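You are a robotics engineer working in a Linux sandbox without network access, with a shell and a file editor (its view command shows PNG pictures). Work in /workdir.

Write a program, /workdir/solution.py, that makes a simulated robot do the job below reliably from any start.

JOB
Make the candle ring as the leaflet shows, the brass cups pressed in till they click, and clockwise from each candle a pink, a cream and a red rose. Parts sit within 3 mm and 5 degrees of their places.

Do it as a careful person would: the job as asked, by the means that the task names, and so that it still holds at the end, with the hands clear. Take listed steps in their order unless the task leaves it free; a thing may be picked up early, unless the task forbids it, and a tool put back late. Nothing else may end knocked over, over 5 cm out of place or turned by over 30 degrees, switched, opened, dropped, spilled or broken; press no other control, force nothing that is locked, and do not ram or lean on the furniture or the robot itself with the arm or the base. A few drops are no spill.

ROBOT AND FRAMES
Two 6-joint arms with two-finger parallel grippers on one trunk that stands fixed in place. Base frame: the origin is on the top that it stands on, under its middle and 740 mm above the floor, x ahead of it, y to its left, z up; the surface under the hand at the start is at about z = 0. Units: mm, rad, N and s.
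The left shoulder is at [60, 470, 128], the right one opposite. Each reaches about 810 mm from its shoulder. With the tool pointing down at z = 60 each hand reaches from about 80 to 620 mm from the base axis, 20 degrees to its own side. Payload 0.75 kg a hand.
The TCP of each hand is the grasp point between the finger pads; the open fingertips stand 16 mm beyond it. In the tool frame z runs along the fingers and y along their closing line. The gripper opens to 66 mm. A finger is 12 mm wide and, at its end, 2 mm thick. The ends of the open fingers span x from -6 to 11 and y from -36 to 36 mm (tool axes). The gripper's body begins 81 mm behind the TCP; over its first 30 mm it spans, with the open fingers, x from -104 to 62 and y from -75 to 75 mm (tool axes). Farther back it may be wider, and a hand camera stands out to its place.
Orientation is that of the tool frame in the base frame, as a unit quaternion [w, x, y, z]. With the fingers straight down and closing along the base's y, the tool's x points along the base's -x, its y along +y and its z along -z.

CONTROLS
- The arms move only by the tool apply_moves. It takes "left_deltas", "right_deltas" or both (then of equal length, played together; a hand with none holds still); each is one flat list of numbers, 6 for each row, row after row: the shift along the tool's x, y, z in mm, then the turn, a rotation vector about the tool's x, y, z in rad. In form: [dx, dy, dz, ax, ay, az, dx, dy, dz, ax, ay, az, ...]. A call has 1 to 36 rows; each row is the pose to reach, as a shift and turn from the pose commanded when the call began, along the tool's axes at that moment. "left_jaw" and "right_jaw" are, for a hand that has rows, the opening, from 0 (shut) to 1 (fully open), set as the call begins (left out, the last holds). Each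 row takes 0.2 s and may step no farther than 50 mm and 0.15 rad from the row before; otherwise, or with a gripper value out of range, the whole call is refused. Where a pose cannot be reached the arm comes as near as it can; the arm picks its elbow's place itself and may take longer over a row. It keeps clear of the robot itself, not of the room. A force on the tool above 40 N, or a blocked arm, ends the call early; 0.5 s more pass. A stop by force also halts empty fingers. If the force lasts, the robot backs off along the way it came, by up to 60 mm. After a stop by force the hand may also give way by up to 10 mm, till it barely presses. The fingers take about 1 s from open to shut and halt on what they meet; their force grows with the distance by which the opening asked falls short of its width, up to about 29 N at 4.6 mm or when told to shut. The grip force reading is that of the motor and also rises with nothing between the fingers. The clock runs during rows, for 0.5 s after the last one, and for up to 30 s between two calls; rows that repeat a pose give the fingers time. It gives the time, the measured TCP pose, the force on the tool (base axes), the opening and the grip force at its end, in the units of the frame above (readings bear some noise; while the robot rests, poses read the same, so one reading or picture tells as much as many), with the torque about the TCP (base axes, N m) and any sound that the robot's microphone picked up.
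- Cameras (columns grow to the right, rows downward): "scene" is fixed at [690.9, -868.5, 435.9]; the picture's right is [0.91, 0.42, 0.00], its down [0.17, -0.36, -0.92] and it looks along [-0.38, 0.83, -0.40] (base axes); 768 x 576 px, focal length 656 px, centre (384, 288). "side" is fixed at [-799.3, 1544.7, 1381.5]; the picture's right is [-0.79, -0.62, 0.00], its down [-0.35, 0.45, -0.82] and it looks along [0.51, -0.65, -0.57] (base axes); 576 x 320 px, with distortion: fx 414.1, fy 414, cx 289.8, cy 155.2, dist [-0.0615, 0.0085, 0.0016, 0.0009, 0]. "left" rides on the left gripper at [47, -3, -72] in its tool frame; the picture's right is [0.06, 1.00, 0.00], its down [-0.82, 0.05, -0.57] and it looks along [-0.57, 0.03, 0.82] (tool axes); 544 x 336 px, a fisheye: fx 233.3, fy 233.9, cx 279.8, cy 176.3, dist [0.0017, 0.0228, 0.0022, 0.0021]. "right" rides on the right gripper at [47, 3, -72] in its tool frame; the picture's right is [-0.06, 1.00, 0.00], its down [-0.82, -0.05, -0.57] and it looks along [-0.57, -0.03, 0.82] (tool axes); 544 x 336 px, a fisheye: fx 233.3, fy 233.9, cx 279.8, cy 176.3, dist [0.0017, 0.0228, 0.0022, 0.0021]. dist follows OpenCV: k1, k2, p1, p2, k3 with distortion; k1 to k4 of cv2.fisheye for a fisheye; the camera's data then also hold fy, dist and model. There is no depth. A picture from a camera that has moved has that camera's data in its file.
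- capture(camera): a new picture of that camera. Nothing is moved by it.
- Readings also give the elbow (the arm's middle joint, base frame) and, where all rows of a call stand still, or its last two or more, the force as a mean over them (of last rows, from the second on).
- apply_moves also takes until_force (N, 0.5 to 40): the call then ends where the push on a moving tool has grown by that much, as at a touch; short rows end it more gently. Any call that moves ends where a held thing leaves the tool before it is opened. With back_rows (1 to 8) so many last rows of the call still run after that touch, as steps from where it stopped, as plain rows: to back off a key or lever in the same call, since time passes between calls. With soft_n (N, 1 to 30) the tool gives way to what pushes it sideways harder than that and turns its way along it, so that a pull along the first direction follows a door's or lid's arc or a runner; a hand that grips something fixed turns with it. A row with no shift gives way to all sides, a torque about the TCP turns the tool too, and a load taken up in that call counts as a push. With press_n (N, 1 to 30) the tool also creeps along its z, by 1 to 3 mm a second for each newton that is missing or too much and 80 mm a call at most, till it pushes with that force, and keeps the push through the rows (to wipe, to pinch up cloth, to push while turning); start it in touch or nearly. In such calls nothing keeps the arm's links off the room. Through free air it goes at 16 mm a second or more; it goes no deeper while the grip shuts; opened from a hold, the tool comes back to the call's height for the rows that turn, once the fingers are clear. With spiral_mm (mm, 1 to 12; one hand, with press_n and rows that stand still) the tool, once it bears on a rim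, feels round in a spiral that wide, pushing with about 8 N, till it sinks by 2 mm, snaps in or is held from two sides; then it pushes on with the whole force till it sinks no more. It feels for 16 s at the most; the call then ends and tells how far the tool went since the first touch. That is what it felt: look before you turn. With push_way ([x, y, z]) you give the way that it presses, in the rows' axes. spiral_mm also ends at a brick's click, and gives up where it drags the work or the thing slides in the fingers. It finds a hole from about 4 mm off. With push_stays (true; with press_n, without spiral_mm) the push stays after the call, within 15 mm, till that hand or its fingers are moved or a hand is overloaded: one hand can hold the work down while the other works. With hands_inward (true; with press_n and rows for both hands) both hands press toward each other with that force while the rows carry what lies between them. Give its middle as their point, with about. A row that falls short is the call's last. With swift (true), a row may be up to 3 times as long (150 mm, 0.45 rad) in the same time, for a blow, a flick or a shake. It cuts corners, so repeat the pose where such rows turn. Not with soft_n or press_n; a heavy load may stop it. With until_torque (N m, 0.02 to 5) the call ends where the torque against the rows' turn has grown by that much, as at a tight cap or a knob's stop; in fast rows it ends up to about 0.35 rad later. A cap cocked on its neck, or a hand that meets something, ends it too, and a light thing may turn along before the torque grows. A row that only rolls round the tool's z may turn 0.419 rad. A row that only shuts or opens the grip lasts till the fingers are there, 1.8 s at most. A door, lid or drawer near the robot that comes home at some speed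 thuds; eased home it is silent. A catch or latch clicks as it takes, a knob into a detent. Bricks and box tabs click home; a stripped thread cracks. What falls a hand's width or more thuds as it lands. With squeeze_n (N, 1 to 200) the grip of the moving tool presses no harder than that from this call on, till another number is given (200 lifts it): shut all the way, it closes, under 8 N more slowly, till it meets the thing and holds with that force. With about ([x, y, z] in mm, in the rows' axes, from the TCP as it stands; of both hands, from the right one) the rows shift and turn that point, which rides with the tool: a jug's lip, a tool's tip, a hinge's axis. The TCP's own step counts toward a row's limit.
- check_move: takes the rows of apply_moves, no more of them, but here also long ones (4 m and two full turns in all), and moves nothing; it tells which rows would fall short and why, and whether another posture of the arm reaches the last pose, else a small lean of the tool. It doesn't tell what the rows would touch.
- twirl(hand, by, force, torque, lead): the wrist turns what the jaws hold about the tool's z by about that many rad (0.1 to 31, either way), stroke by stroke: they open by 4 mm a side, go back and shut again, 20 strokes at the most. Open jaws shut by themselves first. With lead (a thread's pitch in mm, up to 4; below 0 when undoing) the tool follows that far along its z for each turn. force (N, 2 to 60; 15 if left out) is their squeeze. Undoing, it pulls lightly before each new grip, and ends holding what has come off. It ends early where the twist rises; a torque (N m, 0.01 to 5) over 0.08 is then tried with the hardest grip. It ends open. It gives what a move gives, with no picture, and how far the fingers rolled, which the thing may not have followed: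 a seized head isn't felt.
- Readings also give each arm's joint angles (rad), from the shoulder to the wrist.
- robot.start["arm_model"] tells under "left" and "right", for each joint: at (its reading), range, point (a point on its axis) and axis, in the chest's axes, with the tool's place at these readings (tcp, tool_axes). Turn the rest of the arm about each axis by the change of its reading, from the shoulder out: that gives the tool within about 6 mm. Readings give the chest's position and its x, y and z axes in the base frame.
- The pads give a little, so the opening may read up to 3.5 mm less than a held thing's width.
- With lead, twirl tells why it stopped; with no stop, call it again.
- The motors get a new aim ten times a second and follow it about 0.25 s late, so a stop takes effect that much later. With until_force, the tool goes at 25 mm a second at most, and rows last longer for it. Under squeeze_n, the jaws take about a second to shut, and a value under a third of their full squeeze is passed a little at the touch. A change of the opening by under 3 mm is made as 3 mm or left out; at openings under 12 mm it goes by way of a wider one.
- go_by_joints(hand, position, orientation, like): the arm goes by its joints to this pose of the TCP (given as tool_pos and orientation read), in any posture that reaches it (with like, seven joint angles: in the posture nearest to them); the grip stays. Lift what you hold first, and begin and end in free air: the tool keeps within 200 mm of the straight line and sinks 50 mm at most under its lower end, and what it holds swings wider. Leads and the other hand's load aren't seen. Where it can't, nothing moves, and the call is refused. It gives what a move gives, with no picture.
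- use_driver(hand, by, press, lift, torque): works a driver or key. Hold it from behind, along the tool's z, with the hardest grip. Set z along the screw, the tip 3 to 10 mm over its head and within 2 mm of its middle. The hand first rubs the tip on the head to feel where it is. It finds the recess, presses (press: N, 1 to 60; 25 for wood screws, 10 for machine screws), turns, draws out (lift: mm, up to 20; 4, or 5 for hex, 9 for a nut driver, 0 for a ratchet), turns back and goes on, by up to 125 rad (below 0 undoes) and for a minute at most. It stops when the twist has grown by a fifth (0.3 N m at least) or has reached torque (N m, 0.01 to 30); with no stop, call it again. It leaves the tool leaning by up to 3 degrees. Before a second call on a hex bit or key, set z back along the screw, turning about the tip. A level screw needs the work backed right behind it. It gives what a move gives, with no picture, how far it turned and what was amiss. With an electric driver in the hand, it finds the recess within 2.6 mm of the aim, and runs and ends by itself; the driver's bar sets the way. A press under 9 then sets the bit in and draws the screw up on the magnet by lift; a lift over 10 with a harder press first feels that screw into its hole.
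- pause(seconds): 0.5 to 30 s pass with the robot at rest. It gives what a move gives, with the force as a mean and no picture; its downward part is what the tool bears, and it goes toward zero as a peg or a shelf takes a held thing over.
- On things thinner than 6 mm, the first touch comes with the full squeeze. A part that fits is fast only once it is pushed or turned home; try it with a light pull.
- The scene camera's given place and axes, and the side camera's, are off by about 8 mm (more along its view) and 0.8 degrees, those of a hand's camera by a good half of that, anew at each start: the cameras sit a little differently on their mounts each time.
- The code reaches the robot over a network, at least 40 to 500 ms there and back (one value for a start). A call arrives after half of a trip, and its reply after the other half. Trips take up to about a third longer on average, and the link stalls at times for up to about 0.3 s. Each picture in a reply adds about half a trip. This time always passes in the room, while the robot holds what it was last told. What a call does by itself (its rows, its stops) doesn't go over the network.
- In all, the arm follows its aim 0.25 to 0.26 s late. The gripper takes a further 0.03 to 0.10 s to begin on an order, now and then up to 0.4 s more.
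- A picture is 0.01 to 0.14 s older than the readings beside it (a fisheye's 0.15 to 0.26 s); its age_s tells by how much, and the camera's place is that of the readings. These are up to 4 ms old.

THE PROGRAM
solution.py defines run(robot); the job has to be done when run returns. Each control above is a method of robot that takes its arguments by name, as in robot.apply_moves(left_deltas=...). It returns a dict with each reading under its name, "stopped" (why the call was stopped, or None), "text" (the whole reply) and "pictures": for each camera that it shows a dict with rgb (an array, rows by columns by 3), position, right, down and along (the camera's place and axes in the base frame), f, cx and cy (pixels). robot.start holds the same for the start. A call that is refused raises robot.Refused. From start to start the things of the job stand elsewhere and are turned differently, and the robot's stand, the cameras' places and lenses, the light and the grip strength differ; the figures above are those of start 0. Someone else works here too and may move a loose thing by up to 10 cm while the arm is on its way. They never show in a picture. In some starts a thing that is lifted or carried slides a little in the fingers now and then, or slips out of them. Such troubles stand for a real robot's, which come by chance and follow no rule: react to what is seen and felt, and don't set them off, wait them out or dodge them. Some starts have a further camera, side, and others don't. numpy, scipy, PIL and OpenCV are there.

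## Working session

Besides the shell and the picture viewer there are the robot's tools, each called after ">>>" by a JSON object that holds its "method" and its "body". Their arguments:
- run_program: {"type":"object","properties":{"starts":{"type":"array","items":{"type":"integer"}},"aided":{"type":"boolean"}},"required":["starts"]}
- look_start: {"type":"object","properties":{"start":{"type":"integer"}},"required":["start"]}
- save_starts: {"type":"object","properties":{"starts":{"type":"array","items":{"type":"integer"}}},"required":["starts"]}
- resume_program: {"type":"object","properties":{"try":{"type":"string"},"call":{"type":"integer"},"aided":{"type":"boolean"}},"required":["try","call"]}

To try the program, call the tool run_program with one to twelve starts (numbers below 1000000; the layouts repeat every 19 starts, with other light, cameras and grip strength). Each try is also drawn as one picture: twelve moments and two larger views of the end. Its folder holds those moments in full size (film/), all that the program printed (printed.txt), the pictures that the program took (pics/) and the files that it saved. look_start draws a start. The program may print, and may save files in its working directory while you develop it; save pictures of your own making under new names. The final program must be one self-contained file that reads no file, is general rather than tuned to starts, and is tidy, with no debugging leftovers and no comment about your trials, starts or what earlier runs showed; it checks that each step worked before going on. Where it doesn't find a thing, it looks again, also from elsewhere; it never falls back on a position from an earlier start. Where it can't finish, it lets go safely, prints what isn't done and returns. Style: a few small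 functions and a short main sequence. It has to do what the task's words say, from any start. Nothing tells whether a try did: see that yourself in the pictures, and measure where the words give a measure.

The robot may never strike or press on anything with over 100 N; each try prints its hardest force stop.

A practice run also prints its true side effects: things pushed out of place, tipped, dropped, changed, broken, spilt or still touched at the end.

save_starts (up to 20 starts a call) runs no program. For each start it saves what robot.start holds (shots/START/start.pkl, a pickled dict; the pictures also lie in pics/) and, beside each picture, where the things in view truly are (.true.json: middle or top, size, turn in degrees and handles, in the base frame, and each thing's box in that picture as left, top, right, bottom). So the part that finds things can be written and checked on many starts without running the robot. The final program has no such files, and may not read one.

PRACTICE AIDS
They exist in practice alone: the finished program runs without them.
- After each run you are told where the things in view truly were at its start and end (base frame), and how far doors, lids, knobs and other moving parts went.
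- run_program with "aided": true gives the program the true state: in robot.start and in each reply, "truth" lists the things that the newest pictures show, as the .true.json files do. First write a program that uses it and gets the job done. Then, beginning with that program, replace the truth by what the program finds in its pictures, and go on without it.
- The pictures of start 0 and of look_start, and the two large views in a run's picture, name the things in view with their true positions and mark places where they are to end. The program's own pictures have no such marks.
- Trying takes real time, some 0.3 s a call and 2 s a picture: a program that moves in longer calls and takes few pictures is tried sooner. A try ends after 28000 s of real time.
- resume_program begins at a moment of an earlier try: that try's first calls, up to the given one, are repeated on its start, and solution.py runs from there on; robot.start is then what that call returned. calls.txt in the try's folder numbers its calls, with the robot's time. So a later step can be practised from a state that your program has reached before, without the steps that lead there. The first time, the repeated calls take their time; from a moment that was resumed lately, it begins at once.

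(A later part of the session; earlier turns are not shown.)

```bash
cd /workdir/dev; cat m7_work.py m8_main.py x_log.py mk.sh
```

```text
SLANTS = (.3, .45, .6, .8)
HOVER = 55


def grip_pose(hold, slant, pad, roll=0.0, flip=0):
    """The tool in a part's frame: slanting from the part's axis toward its x, the camera on the tip's side unless flipped."""
    return pose(rot(EZ * roll) @ rot(-EY * slant) @ rot(EZ * np.pi * flip), -EZ * hold) @ pose(np.eye(3), [-2.5, 0, -pad])


def axis_frame(T, up=EZ):
    return along(T[:3, 3], T[:3, 2], up)


def holding(held, frame):
    """The tool's pose that puts the held part at this frame, with the hand on the side of its x."""
    return frame @ inv(axis_frame(held.T, -EZ))


def slant_of(held):
    return np.arctan2(held.T[0, 2], held.T[2, 2])


def show_pose(arm):
    s = SIDE[arm.side]
    return holding(arm.held, along([220, 23 * s, 205], heading(-2.1 * s)))


def leanings(T, pivot, axis):
    """The pose, and the same tipped about an axis through the pivot."""
    for angle in (0, .3, -.3, .6, -.6):
        yield pose(rot(axis * angle), pivot) @ shifted(T, -pivot)


def over_hole(held, p, turn, height, shift=0, lean=0):
    """The tool's pose that holds the part this high over p, shifted and leaning along the fingers' closing line."""
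    across = heading(turn + np.pi / 2)
    return holding(held, along(p + EZ * height + across * shift, -EZ - across * lean, heading(turn)))


def plan_placing(bench, arm, held, hole):
    kind, p, options = held.kind, hole_at(bench.ring, hole), []
    for turn, spare in product(TURNS, (7, 4)):
        T, edge = over_hole(held, p, turn, kind.release), over_hole(held, p, turn, kind.entry, *kind.way_in[0, 1:])
        options.append(Record(poses=[T, drawn_back(T, 30), drawn_back(T, 65), edge, over_hole(held, p, turn, kind.entry + HOVER)],
                              turn=turn, gap=2 * (kind.radius + spare), enough=spare + 3,
                              worth=heading(turn) @ unit(shoulder(arm.side) - p) + bench.random.random()))
    return bench.room(arm, 0).choose(arm, options)


def ease_of_placing(bench, arm, kind, hole):
    """For each slant of the grip, how well the arm can set the part in: 0 at best, under -5 if it had better not."""
    grips = {slant: Record(kind=kind, T=inv(grip_pose(kind.hold, slant, kind.pads[0]))) for slant in SLANTS}
    doubt = 4 * bench.failures.count((arm, kind, hole))
    return {slant: min(plan_placing(bench, arm, held, hole).room - 9, 0) - 10 * abs(slant - .6) - doubt for slant, held in grips.items()}


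def plan_grasp(bench, arm, part, ease, near=None):
    """The best grip on a loose part, given the ease of placing it; near is a tool pose to keep close to."""
    kind, frame, options = part.kind, axis_frame(part.T), []
    inward = unit((shoulder(arm.side) - frame[:3, 3]) * [1, 1, 0])
    slants = SLANTS + ((1.0, 1.2, 1.4, 1.57, 1.75, 1.95) if kind.stem else ())
    for slant, roll, flip in product(slants, TURNS, (0, 1) if kind.stem else (0,)):
        T = frame @ grip_pose(0, slant, 0, roll, flip)
        tilt, direct = np.arccos(np.clip(-T[2, 2], -1, 1)), slant in SLANTS and not flip
        worth = max(ease[slant] if direct else max(ease.values()) - 3, -9 - 4 * (slant < 1.1)) - 4 * tilt - flip
        worth += .5 * bench.random.random() - (0 if near is None else 3 * norm(delta(near, T)[3:]))
        worth -= .3 * max(160 - norm(carry(T, [[0, 37, -41], [0, -37, -41]]) - shoulder(arm.side) + EZ * 88, axis=1).min(), 0)
        for pad, spare in product(kind.pads, (9, 6, 3.5)) if tilt < 1.1 else ():
            T = frame @ grip_pose(kind.hold, slant, pad, roll, flip)
            poses = [T, drawn_back(T, 25), drawn_back(T, 65), shifted(T, EZ * 35), shifted(T, EZ * 85 + inward * 20)]
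            options.append(Record(poses=poses, part=part, gap=2 * (kind.radius + spare), worth=worth - .4 * (pad - kind.pads[0]), enough=spare))
    return bench.room(arm, -4, part).choose(arm, options)


def has_hold(arm, kind):
    return -9 < arm.gap() - 2 * kind.radius < 4


def pick(bench, kind, ease):
    """Take up the part of this kind that is easiest to get at; returns the arm that holds it."""
    plans = [plan_grasp(bench, arm, part, ease[arm]) for part in bench.loose if part.kind is kind for arm in bench.arms]
    plans = [plan for plan in plans if plan.room > -6]
    if not plans:
        raise Trouble(f"no {kind.name} is in sight and reach")
    plan = max(plans, key=lambda plan: plan.merit + 20 * min(plan.part.score, .9))
    arm, part, across = plan.arm, plan.part, plan.poses[0][:3, 1]
    bench.park(arm.other)
    side = bench.look_at(arm, middle(part), across, .7)
    bench.go(arm, plan.poses[2], jaw=plan.gap)
    found = fit_part([side, arm.look()], kind, leanings(part.T, middle(part), across) if kind.spike else [part.T], kind.play)
    note("  pick", arm.side, middle(part), "room %.1f gap %.0f" % (plan.room, plan.gap), "shown", found.shown, "change", delta(part.T, found.T))
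    part.T = found.T
    if found.shown.mean() < min(.35 * part.score, .45) or (plan := plan_grasp(bench, arm, part, ease[arm], plan.poses[0])).room < -6:
        raise Trouble(f"a {kind.name} is not where it was")
    T, close, far, lifted, high = plan.poses
    bench.go(arm, far, jaw=plan.gap)
    for stop in (close, T):
        arm.line(stop, step=12)
        arm.settle(stop, within=1.0 if plan.room < 6 else 1.6)
    note("    at", delta(T, arm.here()), "room %.1f gap %.0f" % (plan.room, plan.gap))
    arm.grip(0, squeeze_n=kind.squeeze)
    note("    gap", arm.gap())
    if not has_hold(arm, kind):
        raise Trouble(f"the fingers missed a {kind.name}")
    arm.held = Record(kind=kind, T=inv(arm.here()) @ part.T, views=[])
    arm.held.T[1, 3] -= middle(arm.held)[1]
    bench.loose.remove(part)
    arm.line(lifted, step=8)
    arm.line(high)
    return arm


def measure(arm, views):
    """Find how the held part sits in the fingers; tells whether it was clearly seen, and as in its earlier pictures."""
    held, kind, hand, spread = arm.held, arm.held.kind, views[0].tool, [6, 6, 6, .2, .2, .1]
    if not has_hold(arm, kind):
        raise Trouble(f"a {kind.name} has left the fingers")
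    T = hand @ held.T
    slid = [T @ pose(np.eye(3), EZ * far) for far in np.arange(9, .36 * kind.length, 9)]
    found = fit_part(views, kind, [*leanings(T, hand[:3, 3], hand[:3, 1]), *slid], spread)
    note("    measure", found.agree, "change", delta(T, found.T), "held", (inv(hand) @ found.T)[:3, 3], "%.2f" % slant_of(held))
    least = max(found.agree.mean() - .2, .35)
    if held.views:
        for view, place in held.views:
            view.T = hand @ place
        found = fit_part(views + [view for view, _ in held.views], kind, [T], spread)
        note("    joint", found.agree, "change", delta(T, found.T))
    if clear := found.agree[:2].mean() > least and found.agree.min() > .15:
        held.T = inv(hand) @ found.T
    return clear


def show(bench, arm):
    """Hold the part up before both cameras."""
    bench.go(arm, show_pose(arm))
    side = bench.look_at(arm.other, carry(arm.here(), arm.held.T[:3, 3]), arm.here()[:3, 1], 1.2, 140)
    views, arm.held.views = [arm.look(), side], []
    if measure(arm, views):
        arm.held.views = [(view, inv(views[0].tool) @ view.T) for view in views]
    return bool(arm.held.views)


def hand_over(giver, taker, T, part, squeeze, width, opening):
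    """The taker moves in to the pose T and grips the part; if it has it, the giver lets go and backs off."""
    taker.line(T, step=15)
    taker.settle(T, within=1.5)
    before, gap = taker.gap(), taker.grip(0, squeeze_n=squeeze)
    note("    hand_over", taker.side, gap)
    if max(2, width - 9) < gap < width + 4:
        giver.held, taker.held = None, Record(kind=part.kind, T=inv(taker.here()) @ part.T, views=[])
    free = taker if giver.held else giver
    free.grip(opening if free is giver else before)
    free.back_off(50)
    return free is giver


def regrip(bench, arm, slant):
    """Change the grip to this slant, while the other hand holds the part by its lower end."""
    kind, other = arm.held.kind, arm.other
    arm.line(show_pose(arm))
    part, width = Record(kind=kind, T=axis_frame(arm.here() @ arm.held.T)), 2 * kind.bulk[-1][2]
    vise = part.T @ grip_pose(-kind.stem, 2.37, 7, -SIDE[arm.side] * np.pi / 2)
    bench.go(other, drawn_back(vise, 40), jaw=width + 16)
    if not hand_over(arm, other, vise, part, 15, width, 2 * kind.radius + 21):
        return
    grip = grip_pose(kind.hold, slant, kind.pads[0])
    for _ in range(2):
        bench.go(arm, drawn_back(part.T @ grip, 50))
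        found = fit_part([arm.look()], kind, [part.T], [2, 2, 2, .06, .06, .01])
        note("    regrip", found.agree, delta(part.T, found.T))
        part.T = axis_frame(found.T)
        if hand_over(other, arm, part.T @ grip, part, kind.squeeze, 2 * kind.radius, width + 24):
            return
    raise Trouble(f"the grip on a {kind.name} could not be changed")


def grip_suits(held):
    """Whether the part sits squarely in the fingers, and so that they stay clear of the ring."""
    kind = held.kind
    x, _, z = carry(inv(axis_frame(held.T, -EZ)), [2.5, 0, kind.pads[0]])
    return .2 < slant_of(held) < .95 and abs(held.T[1, 2]) < .2 and abs(x) < 8 and -z > kind.hold - 2 - kind.length / 7


def press(arm, T):
    """Push the held cup home, harder and harder till it clicks."""
    for force in (8, 13, 18, 23, 28, 33):
        clicked = arm.link.clicks
        arm.push_down(T, arm.held.T[:3, 3], force)
        note("    press", force, delta(T @ arm.held.T, arm.here() @ arm.held.T), arm.link.last[arm.side + "_ft_force"], arm.link.clicks)
        if clicked:
            break
    arm.follow([arm.joints()])
    return arm.link.clicks > 0


def lies_at(views, kind, T, within):
    """Whether the pictures show the part at the pose T."""
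    found = fit_part(views, kind, [T], [4, 4, 4 if kind is not CANDLE else 2, .08, .08, .3])
    off = middle(found) - middle(Record(kind=kind, T=T))
    note("    offset", found.shown, off, found.T[:2, 2])
    return found.shown.max() > (.22 if kind is COLLAR else .38) and norm(off) < within


def insert(bench, arm, hole, plan, nudge):
    """Set the held part into its hole under the other hand's camera; tells whether it went in."""
    held, kind, other, p = arm.held, arm.held.kind, arm.other, hole_at(bench.ring, hole)

    def above(*station):
        return over_hole(held, hole_at(bench.ring, hole) + nudge, plan.turn, *station)

    def watch():
        return bench.look_at(other, p + EZ * (kind.entry - kind.spike + HOVER / 2), plan.poses[0][:3, 1], .85, other_at=plan.poses)

    if not (in_sight := bench.track_ring([watch()], hole)):
        bench.overview(other)
        watch()
    if norm(hole_at(bench.ring, hole) - p) > 8:
        return False
    bench.go(arm, above(kind.entry + HOVER))
    views = [arm.look(), other.look()]
    if bench.track_ring(views, hole) < in_sight or norm(hole_at(bench.ring, hole) - p) > 10 or not (measure(arm, views) and grip_suits(held)):
        return False
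    first, *way_in = [above(*station) for station in kind.way_in + [kind.entry, 0, 0]]
    arm.line(first, step=12)
    arm.settle(first, carry(held.T, EZ * kind.spike), .6)
    arm.link.clicks, held.views = 0, []
    for stops, slack in ((way_in, 5.5), ([above(kind.release)], 12 if kind is CUP else 8)):
        arm.line(*stops, step=3)
        lag = (arm.here() @ held.T - stops[-1] @ held.T)[:3, 3]
        note("    lag", lag)
        if lag[2] > slack:
            break
    else:
        if press(arm, above(0)) if kind is CUP else lies_at([arm.look(), other.look()], kind, above(kind.release) @ held.T, 6):
            arm.grip(plan.gap)
            arm.held = None
            arm.back_off(60)
            return True
    arm.line(above(kind.entry + HOVER), step=8)
    return False


def lay_aside(bench, arm):
    """Leave the held part on a free spot of the table that both arms reach."""
    bench.park(arm.other)
    kind, options, things = arm.held.kind, [], bench.room(arm, -200)
    for x, y in product(np.arange(90, 520, 25), np.arange(-300, 301, 25)):
        worth = min(things.distance(np.array([x, y, 15])), 70) - max(norm(shoulder(side) - [x, y, 0]) for side in SIDE) / 6
        for turn, upright in product(TURNS[::2], [False] * bool(kind.stem) + [True] * (not kind.spike)):
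            lying = along([x, y, kind.radius + 2], heading(turn)) @ pose(np.eye(3), EZ * (kind.length - kind.spike) / 2)
            T = holding(arm.held, along([x, y, 1], -EZ, heading(turn)) if upright else lying)
            options.append(Record(poses=[T, shifted(T, EZ * 75), drawn_back(T, 65)], gap=2 * kind.radius + 18, enough=10,
                                  worth=worth + 50 * upright - norm(ik(arm.side, T)[3::2])))
    plan = bench.room(arm, -4).choose(arm, options)
    if plan.room < -5:
        raise Trouble(f"there is no place for a {kind.name}")
    bench.go(arm, plan.poses[1])
    arm.line(plan.poses[0], step=12)
    arm.settle(plan.poses[0], within=2, upright=1)
    arm.grip(plan.gap)
    bench.loose.append(Record(kind=kind, T=arm.here() @ arm.held.T, score=1))
    note("  put down", middle(bench.loose[-1]))
    arm.held = None
    arm.line(plan.poses[2])


def check_seat(bench, arm, kind, hole, views):
    """Strike a part off that neither these pictures nor two closer ones show in its seat."""
    if not lies_at(views, kind, bench.seat(kind, hole).T, 6):
        bench.park(arm.other)
        views = [bench.look_at(arm, middle(bench.seat(kind, hole)), way, .6) for way in (EX, EY)]
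        bench.track_ring(views, hole)
        if not lies_at(views, kind, bench.seat(kind, hole).T, 7):
            bench.placed.remove((kind, hole))
            bench.loose.append(bench.seat(kind, hole))
            raise Trouble(f"a {kind.name} does not sit in its place")


def install(bench, kind, hole):
    """Fetch a part and set it in; if this arm can't do that, lay it where the other one can take it."""
    ease = {arm: ease_of_placing(bench, arm, kind, hole) for arm in bench.arms}
    note("  ease", *[np.array([*e.values()]) for e in ease.values()])
    arm, regrips = pick(bench, kind, ease), 0
    for attempt in range(7 if max(ease[arm].values()) > min(-5, max(ease[arm.other].values()) - 3) else 0):
        if (kind.spike or kind.stem and attempt > 1) and not show(bench, arm):
            continue
        plan = plan_placing(bench, arm, arm.held, hole)
        if not grip_suits(arm.held) or plan.room < (0 if kind.stem and not regrips else -4):
            if not kind.stem or regrips > 1:
                break
            regrip(bench, arm, max(ease[arm], key=ease[arm].get))
            regrips += 1
        elif insert(bench, arm, hole, plan, bench.random.normal(size=3) * [.4, .4, 0] * max(attempt - regrips - 1, 0)):
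            bench.placed.append((kind, hole))
            views = [arm.look(), arm.other.look()]
            bench.track_ring(views, hole)
            if kind is not CUP:
                check_seat(bench, arm, kind, hole, views)
            return
    bench.failures.append((arm, kind, hole))
    lay_aside(bench, arm)


def clear_hands(bench):
    """Draw an empty hand away, and leave on the table what a hand still holds."""
    for arm in sorted(bench.arms, key=lambda arm: bool(arm.held)):
        if arm.held and arm.gap() > 2:
            arm.line(shifted(arm.here(), EZ * np.clip(150 - arm.here()[2, 3], 0, 60)))
            lay_aside(bench, arm)
        elif arm.gap() < 62:
            arm.held = None
            arm.grip(min(arm.gap() + 14, 66))
            arm.back_off(50)
        bench.park(arm)


def check_ring(bench):
    """Look over the roses and candles of the finished ring with both hands."""
    views = []
    for arm in bench.arms:
        bench.park(arm.other)
        views += bench.overview(arm)
    for kind, hole in STEPS[6:]:
        note(kind.name, hole)
        check_seat(bench, arm, kind, hole, best_views(views, middle(bench.seat(kind, hole)), 4))


def steps_left(bench):
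    return [step for step in STEPS if step not in bench.placed]


def make_ring(bench, attempt):
    clear_hands(bench)
    bench.survey(shake=attempt > 0)
    while steps_left(bench) and len(bench.failures) < 16:
        install(bench, *steps_left(bench)[0])
    if not steps_left(bench):
        check_ring(bench)


def succeeds(action, *arguments):
    try:
        action(*arguments)
        return True
    except (Trouble, ValueError, cv2.error) as trouble:
        print("Trouble:", trouble)
        if not isinstance(trouble, Trouble): note(traceback.format_exc())
        return False


def run(robot):
    bench = Bench(robot)
    for arm in bench.arms:
        arm.sync()
    any(succeeds(make_ring, bench, attempt) for attempt in range(7))
    any(succeeds(clear_hands, bench) for _ in range(3))
    for kind, hole in steps_left(bench):
        print(f"Not done: the {kind.name} in hole {hole}")


import pickle, time as _t, copy, traceback
LOG, SNAPS, TAG, BENCH = [], {}, [None], []
T0 = _t.time()
NOTES = open('notes.txt', 'w', buffering=1); _print = print
def note(*a): _print(len(LOG), *a, file=NOTES)
def print(*a):
    _print(*a, file=NOTES)
    if 'Not done' not in a[0]: _print(len(LOG), *a)
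_call = Link.call
def _logged(self, name, **kw):
    r = _call(self, name, **kw)
    LOG.append(dict(name=name, args=kw, reply=dict(r), tag=TAG[0]))
    if name == 'capture': LOG[-1]['reply']['pictures'] = {k: dict(p, rgb=None) for k, p in r['pictures'].items()}
    if r.get('stopped'): note('STOP', TAG[0], r['stopped'])
    s = [l for l in r['text'].split('\n') if 'sound' in l or 'heard' in l or 'out of reach' in l]
    if s: note('SOUND', str(s)[:200])
    return r
Link.call = _logged
_look = Arm.look
def _logged_look(self):
    v = _look(self)
    LOG[-1]['error'] = self.error.copy(); LOG[-1]['gap'] = v.gap; LOG[-1]['held'] = self.held and (self.held.kind.name, self.held.T.copy())
    return v
Arm.look = _logged_look
_init = Bench.__init__
def _logged_init(self, robot):
    _init(self, robot); BENCH.append(self)
Bench.__init__ = _logged_init
KINDS = {k.name: k for k in (CUP, COLLAR, CANDLE, RED, CREAM, PINK)}
def state(b):
    return copy.deepcopy(dict(ring=b.ring, doubt=b.doubt, furniture=b.furniture, loose=[(p.kind.name, p.T, p.score) for p in b.loose], placed=[(k.name, h) for k, h in b.placed],
                arms={a.side: {k: v for k, v in vars(a).items() if k not in ('link', 'other', 'held', 'fingers')} for a in b.arms}))
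_install = install
def install(bench, kind, hole):
    TAG[0] = '%s %d' % (kind.name, hole); SNAPS[len(LOG)] = state(bench)
    note('==', TAG[0], 't=%.0f cpu=%.0f wall=%.0f' % (bench.arms[0].link.last['time'], _t.process_time(), _t.time() - T0), bench.ring)
    _install(bench, kind, hole)
def restore(robot, run, n):
    D = pickle.load(open('/workdir/runs/%s/log.pkl' % run, 'rb')); S = D['snaps'][n]
    b = Bench(Record(start=D['start'])); link = b.arms[0].link; link.robot, link.last = robot, robot.start
    if 'time' not in link.last: link.call('pause', seconds=.5)
    b.ring, b.doubt, b.furniture = S['ring'], S['doubt'], S['furniture']
    b.loose = [Record(kind=KINDS[k], T=T, score=s) for k, T, s in S['loose']]; b.placed = [(KINDS[k], h) for k, h in S['placed']]
    for a in b.arms: vars(a).update(S['arms'][a.side]); a.fingers = D['arms'][a.side]['fingers']
    LOG[:] = D['log'][:n]; SNAPS.update({k: v for k, v in D['snaps'].items() if k < n}); robot.start = D['start']
    return b
_run = run
def run(robot):
    try:
        _run(robot)
    except Exception:
        traceback.print_exc(file=__import__('sys').stdout)
    finally:
        b = BENCH[0]; _print('placed', len(b.placed)); note('end t=%.0f' % b.arms[0].link.last['time'], len(b.placed), b.ring)
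        pickle.dump(dict(log=LOG, start=dict(robot.start), snaps=SNAPS, end=state(b), arms={a.side: {k: v for k, v in vars(a).items() if k not in ('link', 'other', 'held')} for a in b.arms}), open('log.pkl', 'wb'))
np.set_printoptions(precision=2, suppress=True, linewidth=200)
cd /workdir/dev; cat m0_head.py m1_arm.py m2_ring.py m3_fit.py m3z_kinds.py m4_room.py m5_see.py m6_bench.py m7_work.py m8_main.py x_log.py $1 > ../solution.py; python -m pyflakes ../solution.py 2>/dev/null; python -c "compile(open('../solution.py').read(),'s','exec')"
```

```bash
cd /workdir/dev; cat m2_ring.py m3_fit.py m3z_kinds.py
```

```text
HOLE_CIRCLE, RING_TOP = 95.0, 36.0


def hole_at(ring, k):
    """Hole k of a ring (x, y, turn), counted clockwise from a cup's hole."""
    a = ring[2] - np.asarray(k) * np.pi / 6
    return np.stack([ring[0] + HOLE_CIRCLE * np.cos(a), ring[1] + HOLE_CIRCLE * np.sin(a), RING_TOP + 0 * a], -1)


def mossness(rgb):
    r, g, b = np.moveaxis(rgb.astype(np.float32), -1, 0)
    return ramp((g - b) / (g + b + 12), .2, .4) * ramp((g - r) / (g + r + 12), 0, .05)


def annulus(inner, outer):
    n = int(outer) + 1
    d = np.hypot(*np.mgrid[-n:n + 1, -n:n + 1])
    kernel = ((d >= inner) & (d <= outer)).astype(np.float32)
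    return kernel / kernel.sum()


def spots_in_moss(view, centre, half):
    points = grid(centre, half, 1.0, RING_TOP)
    moss = view.sample(mossness(view.rgb), points)
    score = cv2.filter2D(moss, -1, annulus(10, 14)) - cv2.filter2D(moss, -1, annulus(0, 7))
    return points[(score > .6) & (score == ndimage.maximum_filter(score, 15))]


def rim_centre(view, p):
    """Middle of the hole's rim near p, or None."""
    green = view.rgb[..., 1].astype(np.float32) - view.rgb[..., 2]
    a = np.arange(40) * np.pi / 20
    spokes, radii = np.c_[np.cos(a), np.sin(a), 0 * a], np.arange(4.5, 11.3, .1)
    terms = np.c_[spokes[:, :2], np.ones(40), np.cos(2 * a), np.sin(2 * a)]
    for _ in range(3):
        S = view.sample(green, p + spokes[:, None] * radii[None, :, None])
        low, ends = np.median(S[:, :10]), S[:, -14:].mean(1)
        contrast = np.median(ends) - low
        seen = ends > low + .45 * contrast
        if contrast < 10 or seen.sum() < 20:
            return None
        edge = radii[0] + .1 * (1 - ramp(S, low + .25 * contrast, low + .75 * contrast)).sum(1)
        weight = seen * 1.0
        for _ in range(4):
            fit = np.linalg.lstsq(terms * weight[:, None], edge * weight, rcond=None)[0]
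            miss = edge - terms @ fit
            weight = seen / np.sqrt(1 + (miss / .3) ** 2)
        p = p + [fit[0], fit[1], 0]
    return p if (seen & (abs(miss) < .6)).sum() >= 32 and 6.5 < fit[2] < 9.5 else None


def sight_empty_ring(view):
    """Rough ring pose and the hole middles that one picture shows."""
    holes = [rim_centre(view, p) for p in spots_in_moss(view, (350, 0), 300)]
    holes = np.array([p for p in holes if p is not None])
    if len(holes) < 5:
        return None
    fit = least_squares(lambda c: norm(holes[:, :2] - c, axis=1) - HOLE_CIRCLE, holes[:, :2].mean(0), loss="cauchy", f_scale=3)
    holes = holes[abs(fit.fun) < 9]
    rim = holes[:, None] + np.array([[6, 0, 0], [0, 6, 0], [-6, 0, 0], [0, -6, 0]])
    dark = view.sample(view.rgb, rim)[..., 0].mean(1) < 1.1 * view.sample(view.rgb, 2 * rim - holes[:, None])[..., 0].mean(1)
    if len(holes) < 5 or not dark.any():
        return None
    angles = np.arctan2(*(holes[:, :2] - fit.x).T[::-1])
    return np.r_[fit.x, np.angle(np.exp(3j * angles[dark]).sum()) / 3], holes


def find_empty_ring(views):
    """The ring's rough pose and the marks (view, hole, where it shows) of its holes."""
    sights = [(view, *found) for view in views if (found := sight_empty_ring(view))]
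    if min(sum(view.arm.side == side for view, _, _ in sights) for side in SIDE) < 4:
        raise Trouble("the ring is not to be seen")
    ring = np.median([rough for _, rough, _ in sights], axis=0)
    ring[2] = np.angle(sum(np.exp(3j * rough[2]) for _, rough, _ in sights)) / 3
    marks = []
    for view, rough, holes in sights:
        rough[2] += np.round((ring[2] - rough[2]) * 1.5 / np.pi) * np.pi / 1.5
        marks += [(view, norm(p - hole_at(rough, np.arange(12)), axis=1).argmin(), p) for p in holes]
    return ring, marks


def adjust(arms, doubt, ring, marks):
    """Fit the ring's pose and both arms' errors, known with the covariance doubt, to the marks.

    Gives the new pose, errors and covariance, and by how many mm each mark is missed.
    """
    views = list(dict.fromkeys(view for view, _, _ in marks))
    holes = [np.array([hole for seen, hole, _ in marks if seen is view]) for view in views]
    pixels = np.array([view.pixels(p) for view, _, p in marks])
    scale = np.array([[norm(view.T[:3, 3] - p) / view.f[0]] for view, _, p in marks])
    noise = np.hypot(.3 * scale, [[.25 if hole % 4 else .5] for _, hole, _ in marks])
    known, leeway = np.array([arm.error for arm in arms]), np.linalg.cholesky(doubt)

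    def unpack(x):
        return ring + x[:3] * [8, 8, .08], known + (leeway @ x[3:]).reshape(2, -1) * ERROR_SPREAD

    def misses(x):
        where, errors = unpack(x)
        cameras = [view.arm.poses(view, errors[arms.index(view.arm)])[1] for view in views]
        return (np.concatenate([view.pixels(hole_at(where, k), T) for view, k, T in zip(views, holes, cameras)]) - pixels) * scale

    def costs(x):
        off = (misses(x) / noise).ravel()
        return np.r_[off / (1 + off ** 2 / 4) ** .25, x]

    fit = least_squares(costs, np.zeros(3 + known.size), method="lm")
    return *unpack(fit.x), leeway @ inv(fit.jac.T @ fit.jac)[3:, 3:] @ leeway.T, norm(misses(fit.x), axis=1)


def turned(*profile):
    """Surface points of a body of revolution about z, from (z, radius) pairs."""
    return np.concatenate([heading(np.arange(32) * np.pi / 16) * r + EZ * z for z, r in profile])


def piece(colour, points, rough=0, since=-np.inf):
    """Something that pictures show of a part: how rough its outline is, and from which z on that counts."""
    return Record(colour=colour, points=points, rough=rough, since=since)


def outline(eye, points, spacing=1.5):
    """Points along the outline of a convex body seen from eye, and their outward normals."""
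    d = points - eye
    w = unit(d.mean(0))
    u = unit(np.cross(w, [.3, .5, .1]))
    flat = d @ np.c_[u, np.cross(w, u)] * (norm(d.mean(0)) / (d @ w))[:, None]
    a = cv2.convexHull(flat.astype(np.float32), returnPoints=False)[:, 0]
    b = np.roll(a, -1)
    ends = np.r_[0, np.cumsum(norm(flat[b] - flat[a], axis=1))]
    at = np.interp(np.arange(0, ends[-1], spacing), ends, np.arange(len(ends)))
    a, b = a[at.astype(int)], b[at.astype(int)]
    normals = np.cross(d[b], d[a])
    return points[a] + (points[b] - points[a]) * (at % 1)[:, None], normals / (norm(normals, axis=1)[:, None] + 1e-9)


def silhouette(eye, bodies):
    """The outline of one or more convex bodies, without the stretches that another of them covers."""
    outlines = [outline(eye, points) for points in bodies.reshape(-1, *bodies.shape[-2:])]
    X, N = map(np.concatenate, zip(*outlines))
    free = np.all([((X + N - eye) @ normals.T).max(1) > 0 for _, normals in outlines], axis=0)
    return X[free], N[free]


def find_edges(view, maps, points, normals, reach, either_way):
    """Along each normal: where the first map falls, how clearly, and whether the second lets it be seen."""
    step = max(.25, reach / 16)
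    width = max(3, int(max(1.5, norm(points[0] - view.T[:3, 3]) / 130) / step))
    s = np.arange(-int(reach / step) - width, int(reach / step) + width + 1) * step
    values, seen = np.moveaxis(view.sample(maps, points[:, None] + normals[:, None] * s[None, :, None]), -1, 0).copy()
    fall = cv2.filter2D(values, -1, np.r_[np.ones(width), 0, -np.ones(width)][None] / width)
    seen = cv2.erode(seen, np.ones((1, 2 * width + 1)))
    fall, s = (seen * (abs(fall) if either_way else fall))[:, width:-width], s[width:-width]
    best = (fall * np.exp(-(s / reach) ** 2)).argmax(1)
    near = (abs(s - s[best][:, None]) < width * step) * np.maximum(fall, 0) ** 2
    return (near * s).sum(1) / (near.sum(1) + 1e-9), ramp(fall.max(1), .2, .6), seen[:, seen.shape[1] // 2]


def fit_outline(views, pieces, T, spread, reaches=(8, 5, 3, 2, 1.5, 1.5)):
    """Move a body's pose T till its outlines lie on the pictures' edges; spread is how far it may be off.

    Also gives, for each picture and piece, the share of the outline that agrees and the share that is in sight.
    """
    start, count = T, len(views) * len(pieces)
    hold = np.diag(np.r_[spread, [.04] * count] ** -2.0)
    maps = {(view, name): view.maps(name, "clear" if name == "stem" else "scene") for view in views for name in {p.colour for p in pieces}}
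    for reach in reaches:
        marks = []
        for swell, (view, p) in zip(np.eye(count), product(views, pieces)):
            X, N = silhouette(view.T[:3, 3], carry(T, p.points))
            edges = find_edges(view, maps[view, p.colour], X, N, reach + p.rough, p.colour == "wax")
            x, n = carry(inv(T), X), N @ T[:3, :3]
            marks.append(np.c_[n, np.cross(x, n), np.outer(((x - x.mean(0)) * n).sum(1), swell), np.transpose(edges),
                               np.hypot(p.rough, norm(X - view.T[:3, 3], axis=1) / 400)][x[:, 2] > p.since])
        J, (shift, clear, seen, noise) = np.concatenate(marks)[:, :-4], np.concatenate(marks)[:, -4:].T
        step = np.zeros(6 + count)
        for _ in range(6):
            weight = clear / noise ** 2 / 8 / (1 + ((shift - J @ step) / (noise + reach / 6)) ** 2) ** 2
            step = np.linalg.solve((J.T * weight) @ J + hold, (J.T * weight) @ shift + hold[:, :6] @ delta(T, start))
        T = T @ motion(step[:6])
    agree = clear * (abs(shift - J @ step) < np.minimum(2.5 * noise, 3))
    shares = [part.sum(0) / max(len(part), 1) for part in np.split(np.c_[agree, seen], np.cumsum([len(m) for m in marks])[:-1])]
    return T, *np.transpose(shares).reshape(2, len(views), -1)


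# A part's frame has its origin in the middle of the body's base; its z points down when the part is in place.
# pieces: what the pictures show of it. bulk: cylinders (from, to, radius) round it.
# play: how far it may be from where it was seen lying, along and about its axes.
# hold: how far behind the base it is gripped. pads: where that point may lie in the fingers.
# stem: where, before the base, the other hand holds it while the grip is changed.
# way_in: stations (height over the entry, shift, lean) that lead a close fit in edge first.
# entry, release, seat: the base's height over the ring where it starts to go in, is let go and comes to rest.
def rose(name, colour, step):
    head = turned((-40, 15), (-30, 18), (-16, 19), (-8, 16), (-3, 11), (0, 5))
    return Record(name=name + " rose", colour=colour, step=step, length=42, radius=20.5, spike=42,
                  pieces=[piece(colour, head, 1.5), piece("stem", turned((8, 3), (41, 2.4), (42, 1.7)))],
                  bulk=[(-42, -9, 20.5), (-9, 0, 13), (0, 42, 3)], play=[6, 6, 6, .2, .2, .1],
                  hold=22, pads=(4, 10), squeeze=6, stem=24, way_in=STRAIGHT, entry=42, release=25, seat=16)


STRAIGHT = np.array([(3, 0, 0), (-10, 0, 0)])
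EDGE_FIRST = np.array([(6, 2.2, .25), (0, 2.2, .25), (-2.5, 0, .25), (-4.5, -1, .2), (-7.5, -.7, .1), (-11, 0, 0)])
LEAF = [[34, -1, -4.8], [27.7, -4.2, -4.6], [21, -4.4, -4.3], [16, -2, -4], [16, 3, -3.7], [17.9, 9.8, -3.4], [25.9, 11.3, -3.7], [30.4, 6.4, -4.2]]
WALL = np.array([[r * np.cos(a), r * np.sin(a), z] for a, r, z in product((0, np.pi / 8), (14.2, 16.7), (0, -16))])
RED, CREAM, PINK = rose("red", "rosy", 3), rose("cream", "cream", 2), rose("pink", "rosy", 1)
CUP = Record(name="cup", colour="brass", step=0, length=28, radius=13, spike=22,
             pieces=[piece("brass", turned((-28, 13.5), (-26.5, 13.6), (0, 13))), piece("brass", turned((0, 3.5), (18, 3.5), (22, 2)))],
             bulk=[(-28, 0, 13), (0, 22, 4)], play=[6, 6, 6, .2, .2, .1],
             hold=17, pads=(7, 10), squeeze=200, stem=14, way_in=STRAIGHT, entry=22, release=6, seat=0)
COLLAR = Record(name="collar", colour="leaf", step=0, length=16, radius=16.5, spike=0,
                pieces=[piece("leaf", np.array([body @ rot(EZ * k * np.pi / 4) for body in (LEAF, WALL, WALL @ rot(EZ * np.pi / 8)) for k in range(8)]), .4)],
                bulk=[(-16, 0, 16.5), (-6, -2, 34)], play=[6, 6, 6, .04, .04, .1],
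                hold=13, pads=(11,), squeeze=8, stem=None, way_in=EDGE_FIRST, entry=28, release=4, seat=0)
CANDLE = Record(name="candle", colour="wax", step=0, length=110, radius=10, spike=0,
                pieces=[piece("wax", turned((-110, 1.5), (-100, 10), (0, 10)), since=z) for z in (-111, -1)],
                bulk=[(-110, 25, 10)], play=[4, 4, .3, .01, .01, .01],
                hold=75, pads=(4,), squeeze=12, stem=-15, way_in=EDGE_FIRST * [1, -1, 1], entry=28, release=8, seat=5)
STEPS = [(kind, hole + kind.step) for kind in (CUP, COLLAR, RED, CREAM, PINK, CANDLE) for hole in (0, 4, 8)]
```

```bash
cd /workdir/dev; cat m5_see.py; cat pr.py ld.py tr.py ed.py; ls; ls ../runs | tail -40
```

```text
def balance(arm, views):
    """Learn a camera's colour cast and exposure from the table, and where its open fingers stand."""
    pictures = np.array([view.rgb for view in views if view.arm is arm])
    table = pictures[:, :200:4, 60:480:4].reshape(-1, 3).astype(float)
    fair = table[(table.min(1) > 50) & (table.max(1) < 250)]
    arm.tint, arm.level = np.median(fair / fair[:, 1:2], axis=0), np.percentile(table[:, 1], 75)
    arm.trust = .25 if arm.level > 250 else 1.0
    dark = np.sort(pictures[..., 1], axis=0)[-2] < .7 * arm.level
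    arm.fingers = cv2.dilate(dark.astype(np.float32), np.ones((5, 5)))


def vote(views, names, points, hidden_by=None):
    """For each name and point, the share of the views that show that thing there."""
    flat = points.reshape(-1, 3)
    sums = np.zeros((len(flat), len(names) + 1), np.float32)
    for view in views:
        distance = cdist(flat, view.T[None, :3, 3])
        seen = view.maps("scene") * (view.maps("not " + hidden_by) if hidden_by else 1) * view.arm.trust
        image, near = np.dstack([view.maps(*names) * seen, seen]), np.flatnonzero(distance < 560)
        for first in range(0, len(near), 50000):
            some = near[first:first + 50000]
            sums[some] += view.sample(image, flat[some]) * ramp(distance[some], 620, 200) ** 2
    return (sums[:, :-1] / (sums[:, -1:] + .1)).T.reshape(len(names), *points.shape[:-1])


def lattice(low, high, step):
    return np.stack(np.meshgrid(*[np.arange(a, b + 1e-3, step, np.float32) for a, b in zip(low, high)], indexing="ij"), -1)


def ball_mean(volume, step, inner, outer):
    n = int(outer / step)
    d = norm(lattice([-n] * 3, [n] * 3, 1), axis=-1) * step
    kernel = ((d >= inner) & (d <= outer)).astype(np.float32)
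    return fftconvolve(np.pad(volume, n, "edge"), kernel / kernel.sum(), "valid")


def peaks(score, least, apart):
    found = np.argwhere((score > least) & (score == ndimage.maximum_filter(score, apart)))
    return sorted(map(tuple, found), key=lambda at: -score[at])


def best_views(views, p, count=6):
    """The nearest pictures that show the point."""
    def worth(view):
        return view.sample(view.maps("scene"), p + turned((0, 25))).mean() * view.arm.trust / norm(view.T[:3, 3] - p)

    near = sorted(views, key=lambda view: norm(view.T[:3, 3] - p))[:24]
    return sorted(near, key=worth, reverse=True)[:count]


def fit_part(views, kind, guesses, spread):
    """The best of the guessed poses, fitted to the pictures, with how well it agrees."""
    parts = []
    for guess in guesses:
        T, agree, seen = fit_outline(views, kind.pieces, guess, spread)
        sunk = -min(carry(T, p.points)[..., 2].min() for p in kind.pieces)
        score = (agree.sum(0) / (seen.sum(0) + .3)).mean() - .05 * max(sunk - 3, 0)
        parts.append(Record(kind=kind, T=T, score=score - .15 * (T[2, 2] > .8) - .01 * len(parts),
                            agree=agree.sum(1) / (seen.sum(1) + .1), shown=agree[:, 0] / (seen[:, 0] + .1)))
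        if parts[-1].score > .7:
            break
    return max(parts, key=lambda part: part.score)


def spike_directions(views, kind, centre):
    """The likeliest ways in which the stem or spike stands out from a part's body."""
    colour = "brass" if kind is CUP else "green"
    thin = vote(views, [colour], lattice(centre - 66, centre + 66, 3), kind.colour if kind.colour != colour else None)[0] ** 2
    thin = ndimage.gaussian_filter(thin, .7) - ndimage.gaussian_filter(thin, 2.5)
    up = np.linspace(-1, 1, 1500)
    ways = heading(np.arange(1500) * 2.39996) * np.sqrt(1 - up ** 2)[:, None] + EZ * up[:, None]
    line = ways[:, None] * (kind.length / 2 + np.linspace(.15, .9, 10) * kind.spike)[:, None]
    score = ndimage.map_coordinates(thin, (line.T + 66) / 3, order=1).mean(0) * (1 - .6 * np.maximum(up, 0)) + .03 * (up < -.99)
    score[line[:, -1, 2] + centre[2] < -2] = -1
    for _ in range(3):
        way = ways[score.argmax()]
        score[ways @ way > .85] = -1
        yield way


def kind_by_colour(views, centre):
    r, g, b = sum(view.sample(view.rgb, centre + turned((-5, 8), (5, 8))).mean(0) / view.arm.tint for view in views)
    return RED if r > 3 * g else PINK if b > g else CUP if b < .6 * g else CREAM


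def find_spiked(views, kinds, points, volume):
    """Roses or cups: round blobs of their colour, each with its stem or spike."""
    size, z = max(kinds[0].radius, 15), points[..., 2]
    blob = (ball_mean(volume, 5, 0, size - 3) - ball_mean(volume, 5, size + 3, size + 10)) * (z > kinds[0].radius - 4) * (z < 80)
    for at in peaks(blob, .25, 7)[:12]:
        centre = points[at]
        near = best_views(views, centre)
        if (kind := kind_by_colour(near, centre)) in kinds:
            guesses = (along(centre + way * kind.length / 2, way) for way in spike_directions(near, kind, centre))
            part = fit_part(near, kind, guesses, [8, 8, 8, .3, .3, .01])
            part.score += blob[at]
            yield part


def find_collars(views, points, volume):
    kernel = np.pad(annulus(3.4, 5.4), 3) - np.pad(annulus(0, 2), 6) / 2 - annulus(7.4, 8.5) / 2
    score = ndimage.convolve(volume, kernel[..., None], mode="nearest") * (points[..., 2] >= 0) * (points[..., 2] < 75)
    for at in peaks(score, .3, 11)[:6]:
        near, a = best_views(views, points[at]), np.arange(96) * np.pi / 48
        tips = vote(near, ["leaf"], points[at] + np.array([[[27]], [[29]], [[31]]]) * heading(a))[0]
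        turn = np.angle((tips * np.exp(8j * a)).sum()) / 8
        guesses = [along(points[at] + up * EZ * -4, -up * EZ, heading(turn + up * .07)) for up in (1, -1)]
        part = fit_part(near, COLLAR, guesses, [6, 6, 6, .1, .1, .1])
        part.score += score[at]
        yield part


def find_candles(views, block, known):
    """Candles that stand in the block, or where they were left."""
    points = carry(block, lattice((-BLOCK[0], -BLOCK[1], BLOCK[2]), BLOCK, 1.0)[:, :, 0])
    wood = vote(views, ["wood"], points)[0]
    score = cv2.filter2D(wood, -1, np.pad(annulus(0, 9), 7) * -1 + annulus(12, 16))
    for at in peaks(score, .25, 41)[:3]:
        foot = points[at] * [1, 1, 0] + EZ * 6
        part = fit_part(best_views(views, points[at], 8), CANDLE, [along(foot, -EZ)], CANDLE.play)
        part.score += score[at]
        yield part
    for part in known:
        if part.kind is CANDLE:
            yield fit_part(best_views(views, middle(part), 8), CANDLE, [part.T], CANDLE.play)


def middle(part):
    return carry(part.T, [0, 0, -part.kind.length / 2])


def find_parts(views, low, high, block, known=()):
    """All parts between two corners of the table, the surest first."""
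    points = lattice((*low, -10), (*high, 100), 5)
    *spiked, leaf = vote(views, ["brass", "rosy", "cream", "leaf"], points)
    found = [part for kinds, volume in zip(([CUP], [RED, PINK], [CREAM]), spiked) for part in find_spiked(views, kinds, points, volume)]
    found += [*find_collars(views, points, leaf), *find_candles(views, block, known)]
    parts = []
    for part in sorted(found, key=lambda part: -part.score):
        if all(norm(middle(part) - middle(other)) > .8 * (part.kind.radius + other.kind.radius) for other in parts):
            parts.append(part)
    return parts


TABLE = np.array([(-70, -640), (700, 620)])
RACK, BLOCK, LEAFLET = (100, 100, 25), (57, 97, 28), (20, 215, 4)


def find_plate(views, colour, size, leeway, beside=None):
    """Where a rectangle of this colour, half length, half width and height lies, turned by up to leeway degrees."""
    points = lattice((*TABLE[0], size[2]), (*TABLE[1], size[2]), 3)[:, :, 0]
    image = vote(views, [colour], points)[0] * (beside.distance(points) > 10 if beside else 1)
    n = int(np.hypot(*size[:2]) / 3) + 6
    offsets, best = lattice((-n, -n), (n, n), 1) * 3, (-1, None)
    for turn in np.radians(np.arange(-leeway, leeway, 1.5)):
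        beyond = (abs(offsets @ rot(EZ * turn)[:2, :2]) - size[:2]).max(-1)
        inside, border = ramp(beyond, 1.5, -1.5), ramp(abs(beyond - 7), 8.5, 5.5)
        score = cv2.filter2D(image, -1, inside / inside.sum() - border / border.sum(), borderType=cv2.BORDER_REPLICATE)
        if score.max() > best[0]:
            best = score.max(), spot(*points.reshape(-1, 3)[score.argmax(), :2], turn)
    note("plate", colour, best[0])
    return best[1]
# compact view of a run's print-out: pr.py RUN [from to]
import sys,re
run=sys.argv[1]; lo,hi=(map(int,sys.argv[2:4]) if len(sys.argv)>3 else (0,1e9)); out=''
import os; n=0; f=f'/workdir/runs/{run}/notes.txt'
for l in open(f if os.path.exists(f) else f.replace('notes','printed')):
    w=l.split()
    if not w: continue
    if not w[0].isdigit():
        if lo<=n<=hi and 'Not done' not in l: out+='\n  !! '+l.strip()[:150]
        continue
    n=int(w[0])
    if not lo<=n<=hi: continue
    v=[[float(x) for x in g.split()] for g in re.findall(r'\[([-\d.\sinfe+]*)\]',l)]
    mag=lambda a:sum(x*x for x in a[:3])**.5
    k=w[1]
    if k=='==': out+=f'\n{n} '+l.split('==')[1].split('t=')[0].strip()+':'
    elif k=='pick': out+=f' pick {w[2][0]}({v[0][0]:.0f},{v[0][1]:.0f},{v[0][2]:.0f}) r{float(l.split("room")[1].split()[0]):.0f} s{min(v[1]):.1f}'
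    elif k=='gap': out+=f' g{float(w[2]):.0f}'
    elif k=='measure': out+=f' M{min(v[0]):.1f}/{mag(v[1]):.0f}'
    elif k=='joint': out+=f'J{min(v[0]):.1f}/{mag(v[1]):.0f}'
    elif k=='hand_over': out+=f' H{w[2][0]}{float(w[3]):.0f}'
    elif k=='lag': out+=f' L{v[0][2]:.0f}'
    elif k=='press': out+=f' P{w[2]}'
    elif k=='offset': out+=f' O{mag(v[1]):.0f}'+('?' if max(v[0])<.45 else '')
    elif k=='put': out+=f' DOWN({v[0][0]:.0f},{v[0][1]:.0f})'
    elif k=='travel': out+=f' T{float(w[-1]):.0f}'
    elif k=='settle': out+=' ~' if mag(v[0])>1.5 else ''
    elif k=='loose': out+=f'\n{n} survey: {l.count(";")} loose'
    elif k=='end': out+='\n'+l.strip()
    elif k=='STOP': out+=' STOP('+l.split(':')[1].strip()[:60]+')'
    elif k=='SOUND': out+=' ♪' if 'snap' in l else ' '+l.split("'")[1][:30]
    elif k=='ring' and v and len(v[0])==3 and mag(v[0])>4: out+=f' RING{mag(v[0]):.0f}'
    elif k=='check': out+=' C'
print(re.sub(r'( C)+',lambda m:' C%d'%(len(m[0])//2),out))
import pickle, sys, glob, os
sys.path.insert(0,'/workdir/dev')
from sheet import sheet
from plot import plots
for f in sorted(glob.glob('/workdir/dev/m[0-9]*_*.py')): exec(compile(open(f).read(),f,'exec'))
np.set_printoptions(precision=2, suppress=True, linewidth=170)
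class FakeLink:
    def __init__(s,last): s.last=last
def load(run):
    D=pickle.load(open(f'/workdir/runs/{run}/log.pkl','rb'))
    link=FakeLink(D['start']); arms={}
    for s in SIDE:
        arms[s]=a=Arm.__new__(Arm); a.link=link; a.side=s; a.__dict__.update(D['arms'][s])
    D['arm']=arms; V={}; files=sorted([f for f in glob.glob(f'/workdir/runs/{run}/pics/*.png') if '/000_' not in f],key=lambda f:int(os.path.basename(f).split('_')[0]))
    for i,e in enumerate(D['log']):
        if e['name']=='capture' and e['args']['camera'] in SIDE:
            pic=e['reply']['pictures'][e['args']['camera']]
            if pic['rgb'] is None: pic['rgb']=cv2.imread(files[len(V)])[...,::-1].copy()
            a=arms[e['args']['camera']]; link.call=lambda *x,**k: e['reply']
            a.error=e.get('error',a.error); v=a.look(); v.gap=e.get('gap',66); v.i=i; v.tag=e['tag']; V[i]=v
        elif 'time' in e['reply']: link.last=e['reply']
    D['V']=V
    return D
def aims(D,side):
    """(index, aim rows, reading) for each move of a side"""
    a=D['arm'][side]; a.link.last=D['start']; aim=a.reading(); out=[]
    for i,e in enumerate(D['log']):
        if e['name']=='go_by_joints' and e['args']['hand']==side:
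            w,x,y,z=e['args']['orientation']; aim=pose(Rotation.from_quat([x,y,z,w]).as_matrix(),e['args']['position'])
        if e['name']=='apply_moves' and side+'_deltas' in e['args']:
            rows=[aim@motion(d) for d in np.reshape(e['args'][side+'_deltas'],(-1,6))]
            a.link.last=e['reply']; out.append((i,rows,a.reading())); aim=rows[-1]
            if e['reply']['stopped']: aim=a.reading()
    return out
exec(open('/workdir/dev/x_col.py').read())
import json
STARTS=[1,2,3,4,5,9,10,12,15,16,17,18]
def truth(s):
    T={}
    for f in glob.glob(f'/workdir/shots/{s%19}/pics/*.true.json'):
        for t in json.load(open(f))['things']: T[(t['name'],*t['centre'])]=t
    return list(T.values())
STARTS=list(range(19))
def survey_run(s): return load(os.path.basename(glob.glob(f'/workdir/runs/01[45]_start{s}')[0]))
_survey_run=survey_run
def survey_run(s):
    D=_survey_run(s); ring,E=pickle.load(open('/workdir/dev/recal.pkl','rb'))[s]
    for k,a in D['arm'].items(): a.error=E[k]
    for v in D['V'].values(): v.arm.locate(v)
    D['ring']=ring
    return D
_survey_run2=survey_run
def survey_run(s):
    D=_survey_run2(s); D['views']=list(D['V'].values())
    for a in D['arm'].values(): balance(a,D['views'])
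    T=truth(s); D['off']=np.r_[D['ring'][:2]-[t for t in T if 'ring' in t['name']][0]['centre'][:2],0]; D['truth']=T
    return D
# final truth of a run (aided): radial/tangential offsets and tilts
import pickle,sys,numpy as np
for run in sys.argv[1:]:
    D=pickle.load(open(f'/workdir/runs/{run}/log.pkl','rb')); T=[e['reply']['truth'] for e in D['log'] if e['reply'].get('truth')]
    last=T[-1]; ring=[t for t in last if 'ring' in t['name']][0]; a0=np.radians(ring['yaw']+90); o=[]
    for t in last:
        d=np.array(t['centre'][:2])-ring['centre'][:2]
        if 80<np.hypot(*d)<110:
            k=np.round((np.arctan2(d[1],d[0])-a0)/(np.pi/6)); e=d-95*np.array([np.cos(a0+k*np.pi/6),np.sin(a0+k*np.pi/6)])
            o.append('%s%.0f:%.1fmm/%s'%(t['name'].split()[-1][:2],t['centre'][2],np.hypot(*e),t.get('tilt')))
    print(run,*o)
def sub(f,a,b,n=1):
    s=open('/workdir/dev/'+f).read(); assert s.count(a)>=1,(f,a); open('/workdir/dev/'+f,'w').write(s.replace(a,b) if n==0 else s.replace(a,b,n))
a2.py
base.py
c1.py
c2.py
c3.py
c4.py
c5.py
c6.py
c7.py
cam.py
e1.py
e10.py
e11.py
e12.py
e2.py
e3.py
e4.py
e5.py
e6.py
e7.py
e8.py
e9.py
ed.py
evalsee.py
explib.py
fit1.py
fit2.py
holes.py
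hv.py
hv2.py
k1.py
k2.py
k3.py
ld.py
m0_head.py
m1_arm.py
m2_ring.py
m3_fit.py
m3z_kinds.py
m4_room.py
m5_see.py
m6_bench.py
m7_work.py
m8_main.py
mk.sh
o1.txt
o2.txt
old
ortho.py
p1.py
plan_hand.py
plan_scan.py
plan_survey.py
plot.py
pr.py
recal.pkl
recal.py
seen
sh.py
sheet.py
t.py
t2.py
t3.py
t4.py
tr.py
truthpts.pkl
x_col.py
x_log.py
x_phys.py
011_start0
012_start0
013_start0
014_start1
014_start10
014_start12
014_start15
014_start16
014_start17
014_start18
014_start2
014_start3
014_start4
014_start5
014_start9
015_start0
015_start11
015_start13
015_start14
015_start6
015_start7
015_start8
016_start0
017_start0
018_start0
018_start1
019_start0
019_start1
020_start6
020_start7
021_start10
021_start11
021_start16
021_start17
021_start18
021_start2
021_start3
021_start4
021_start5
021_start9
```

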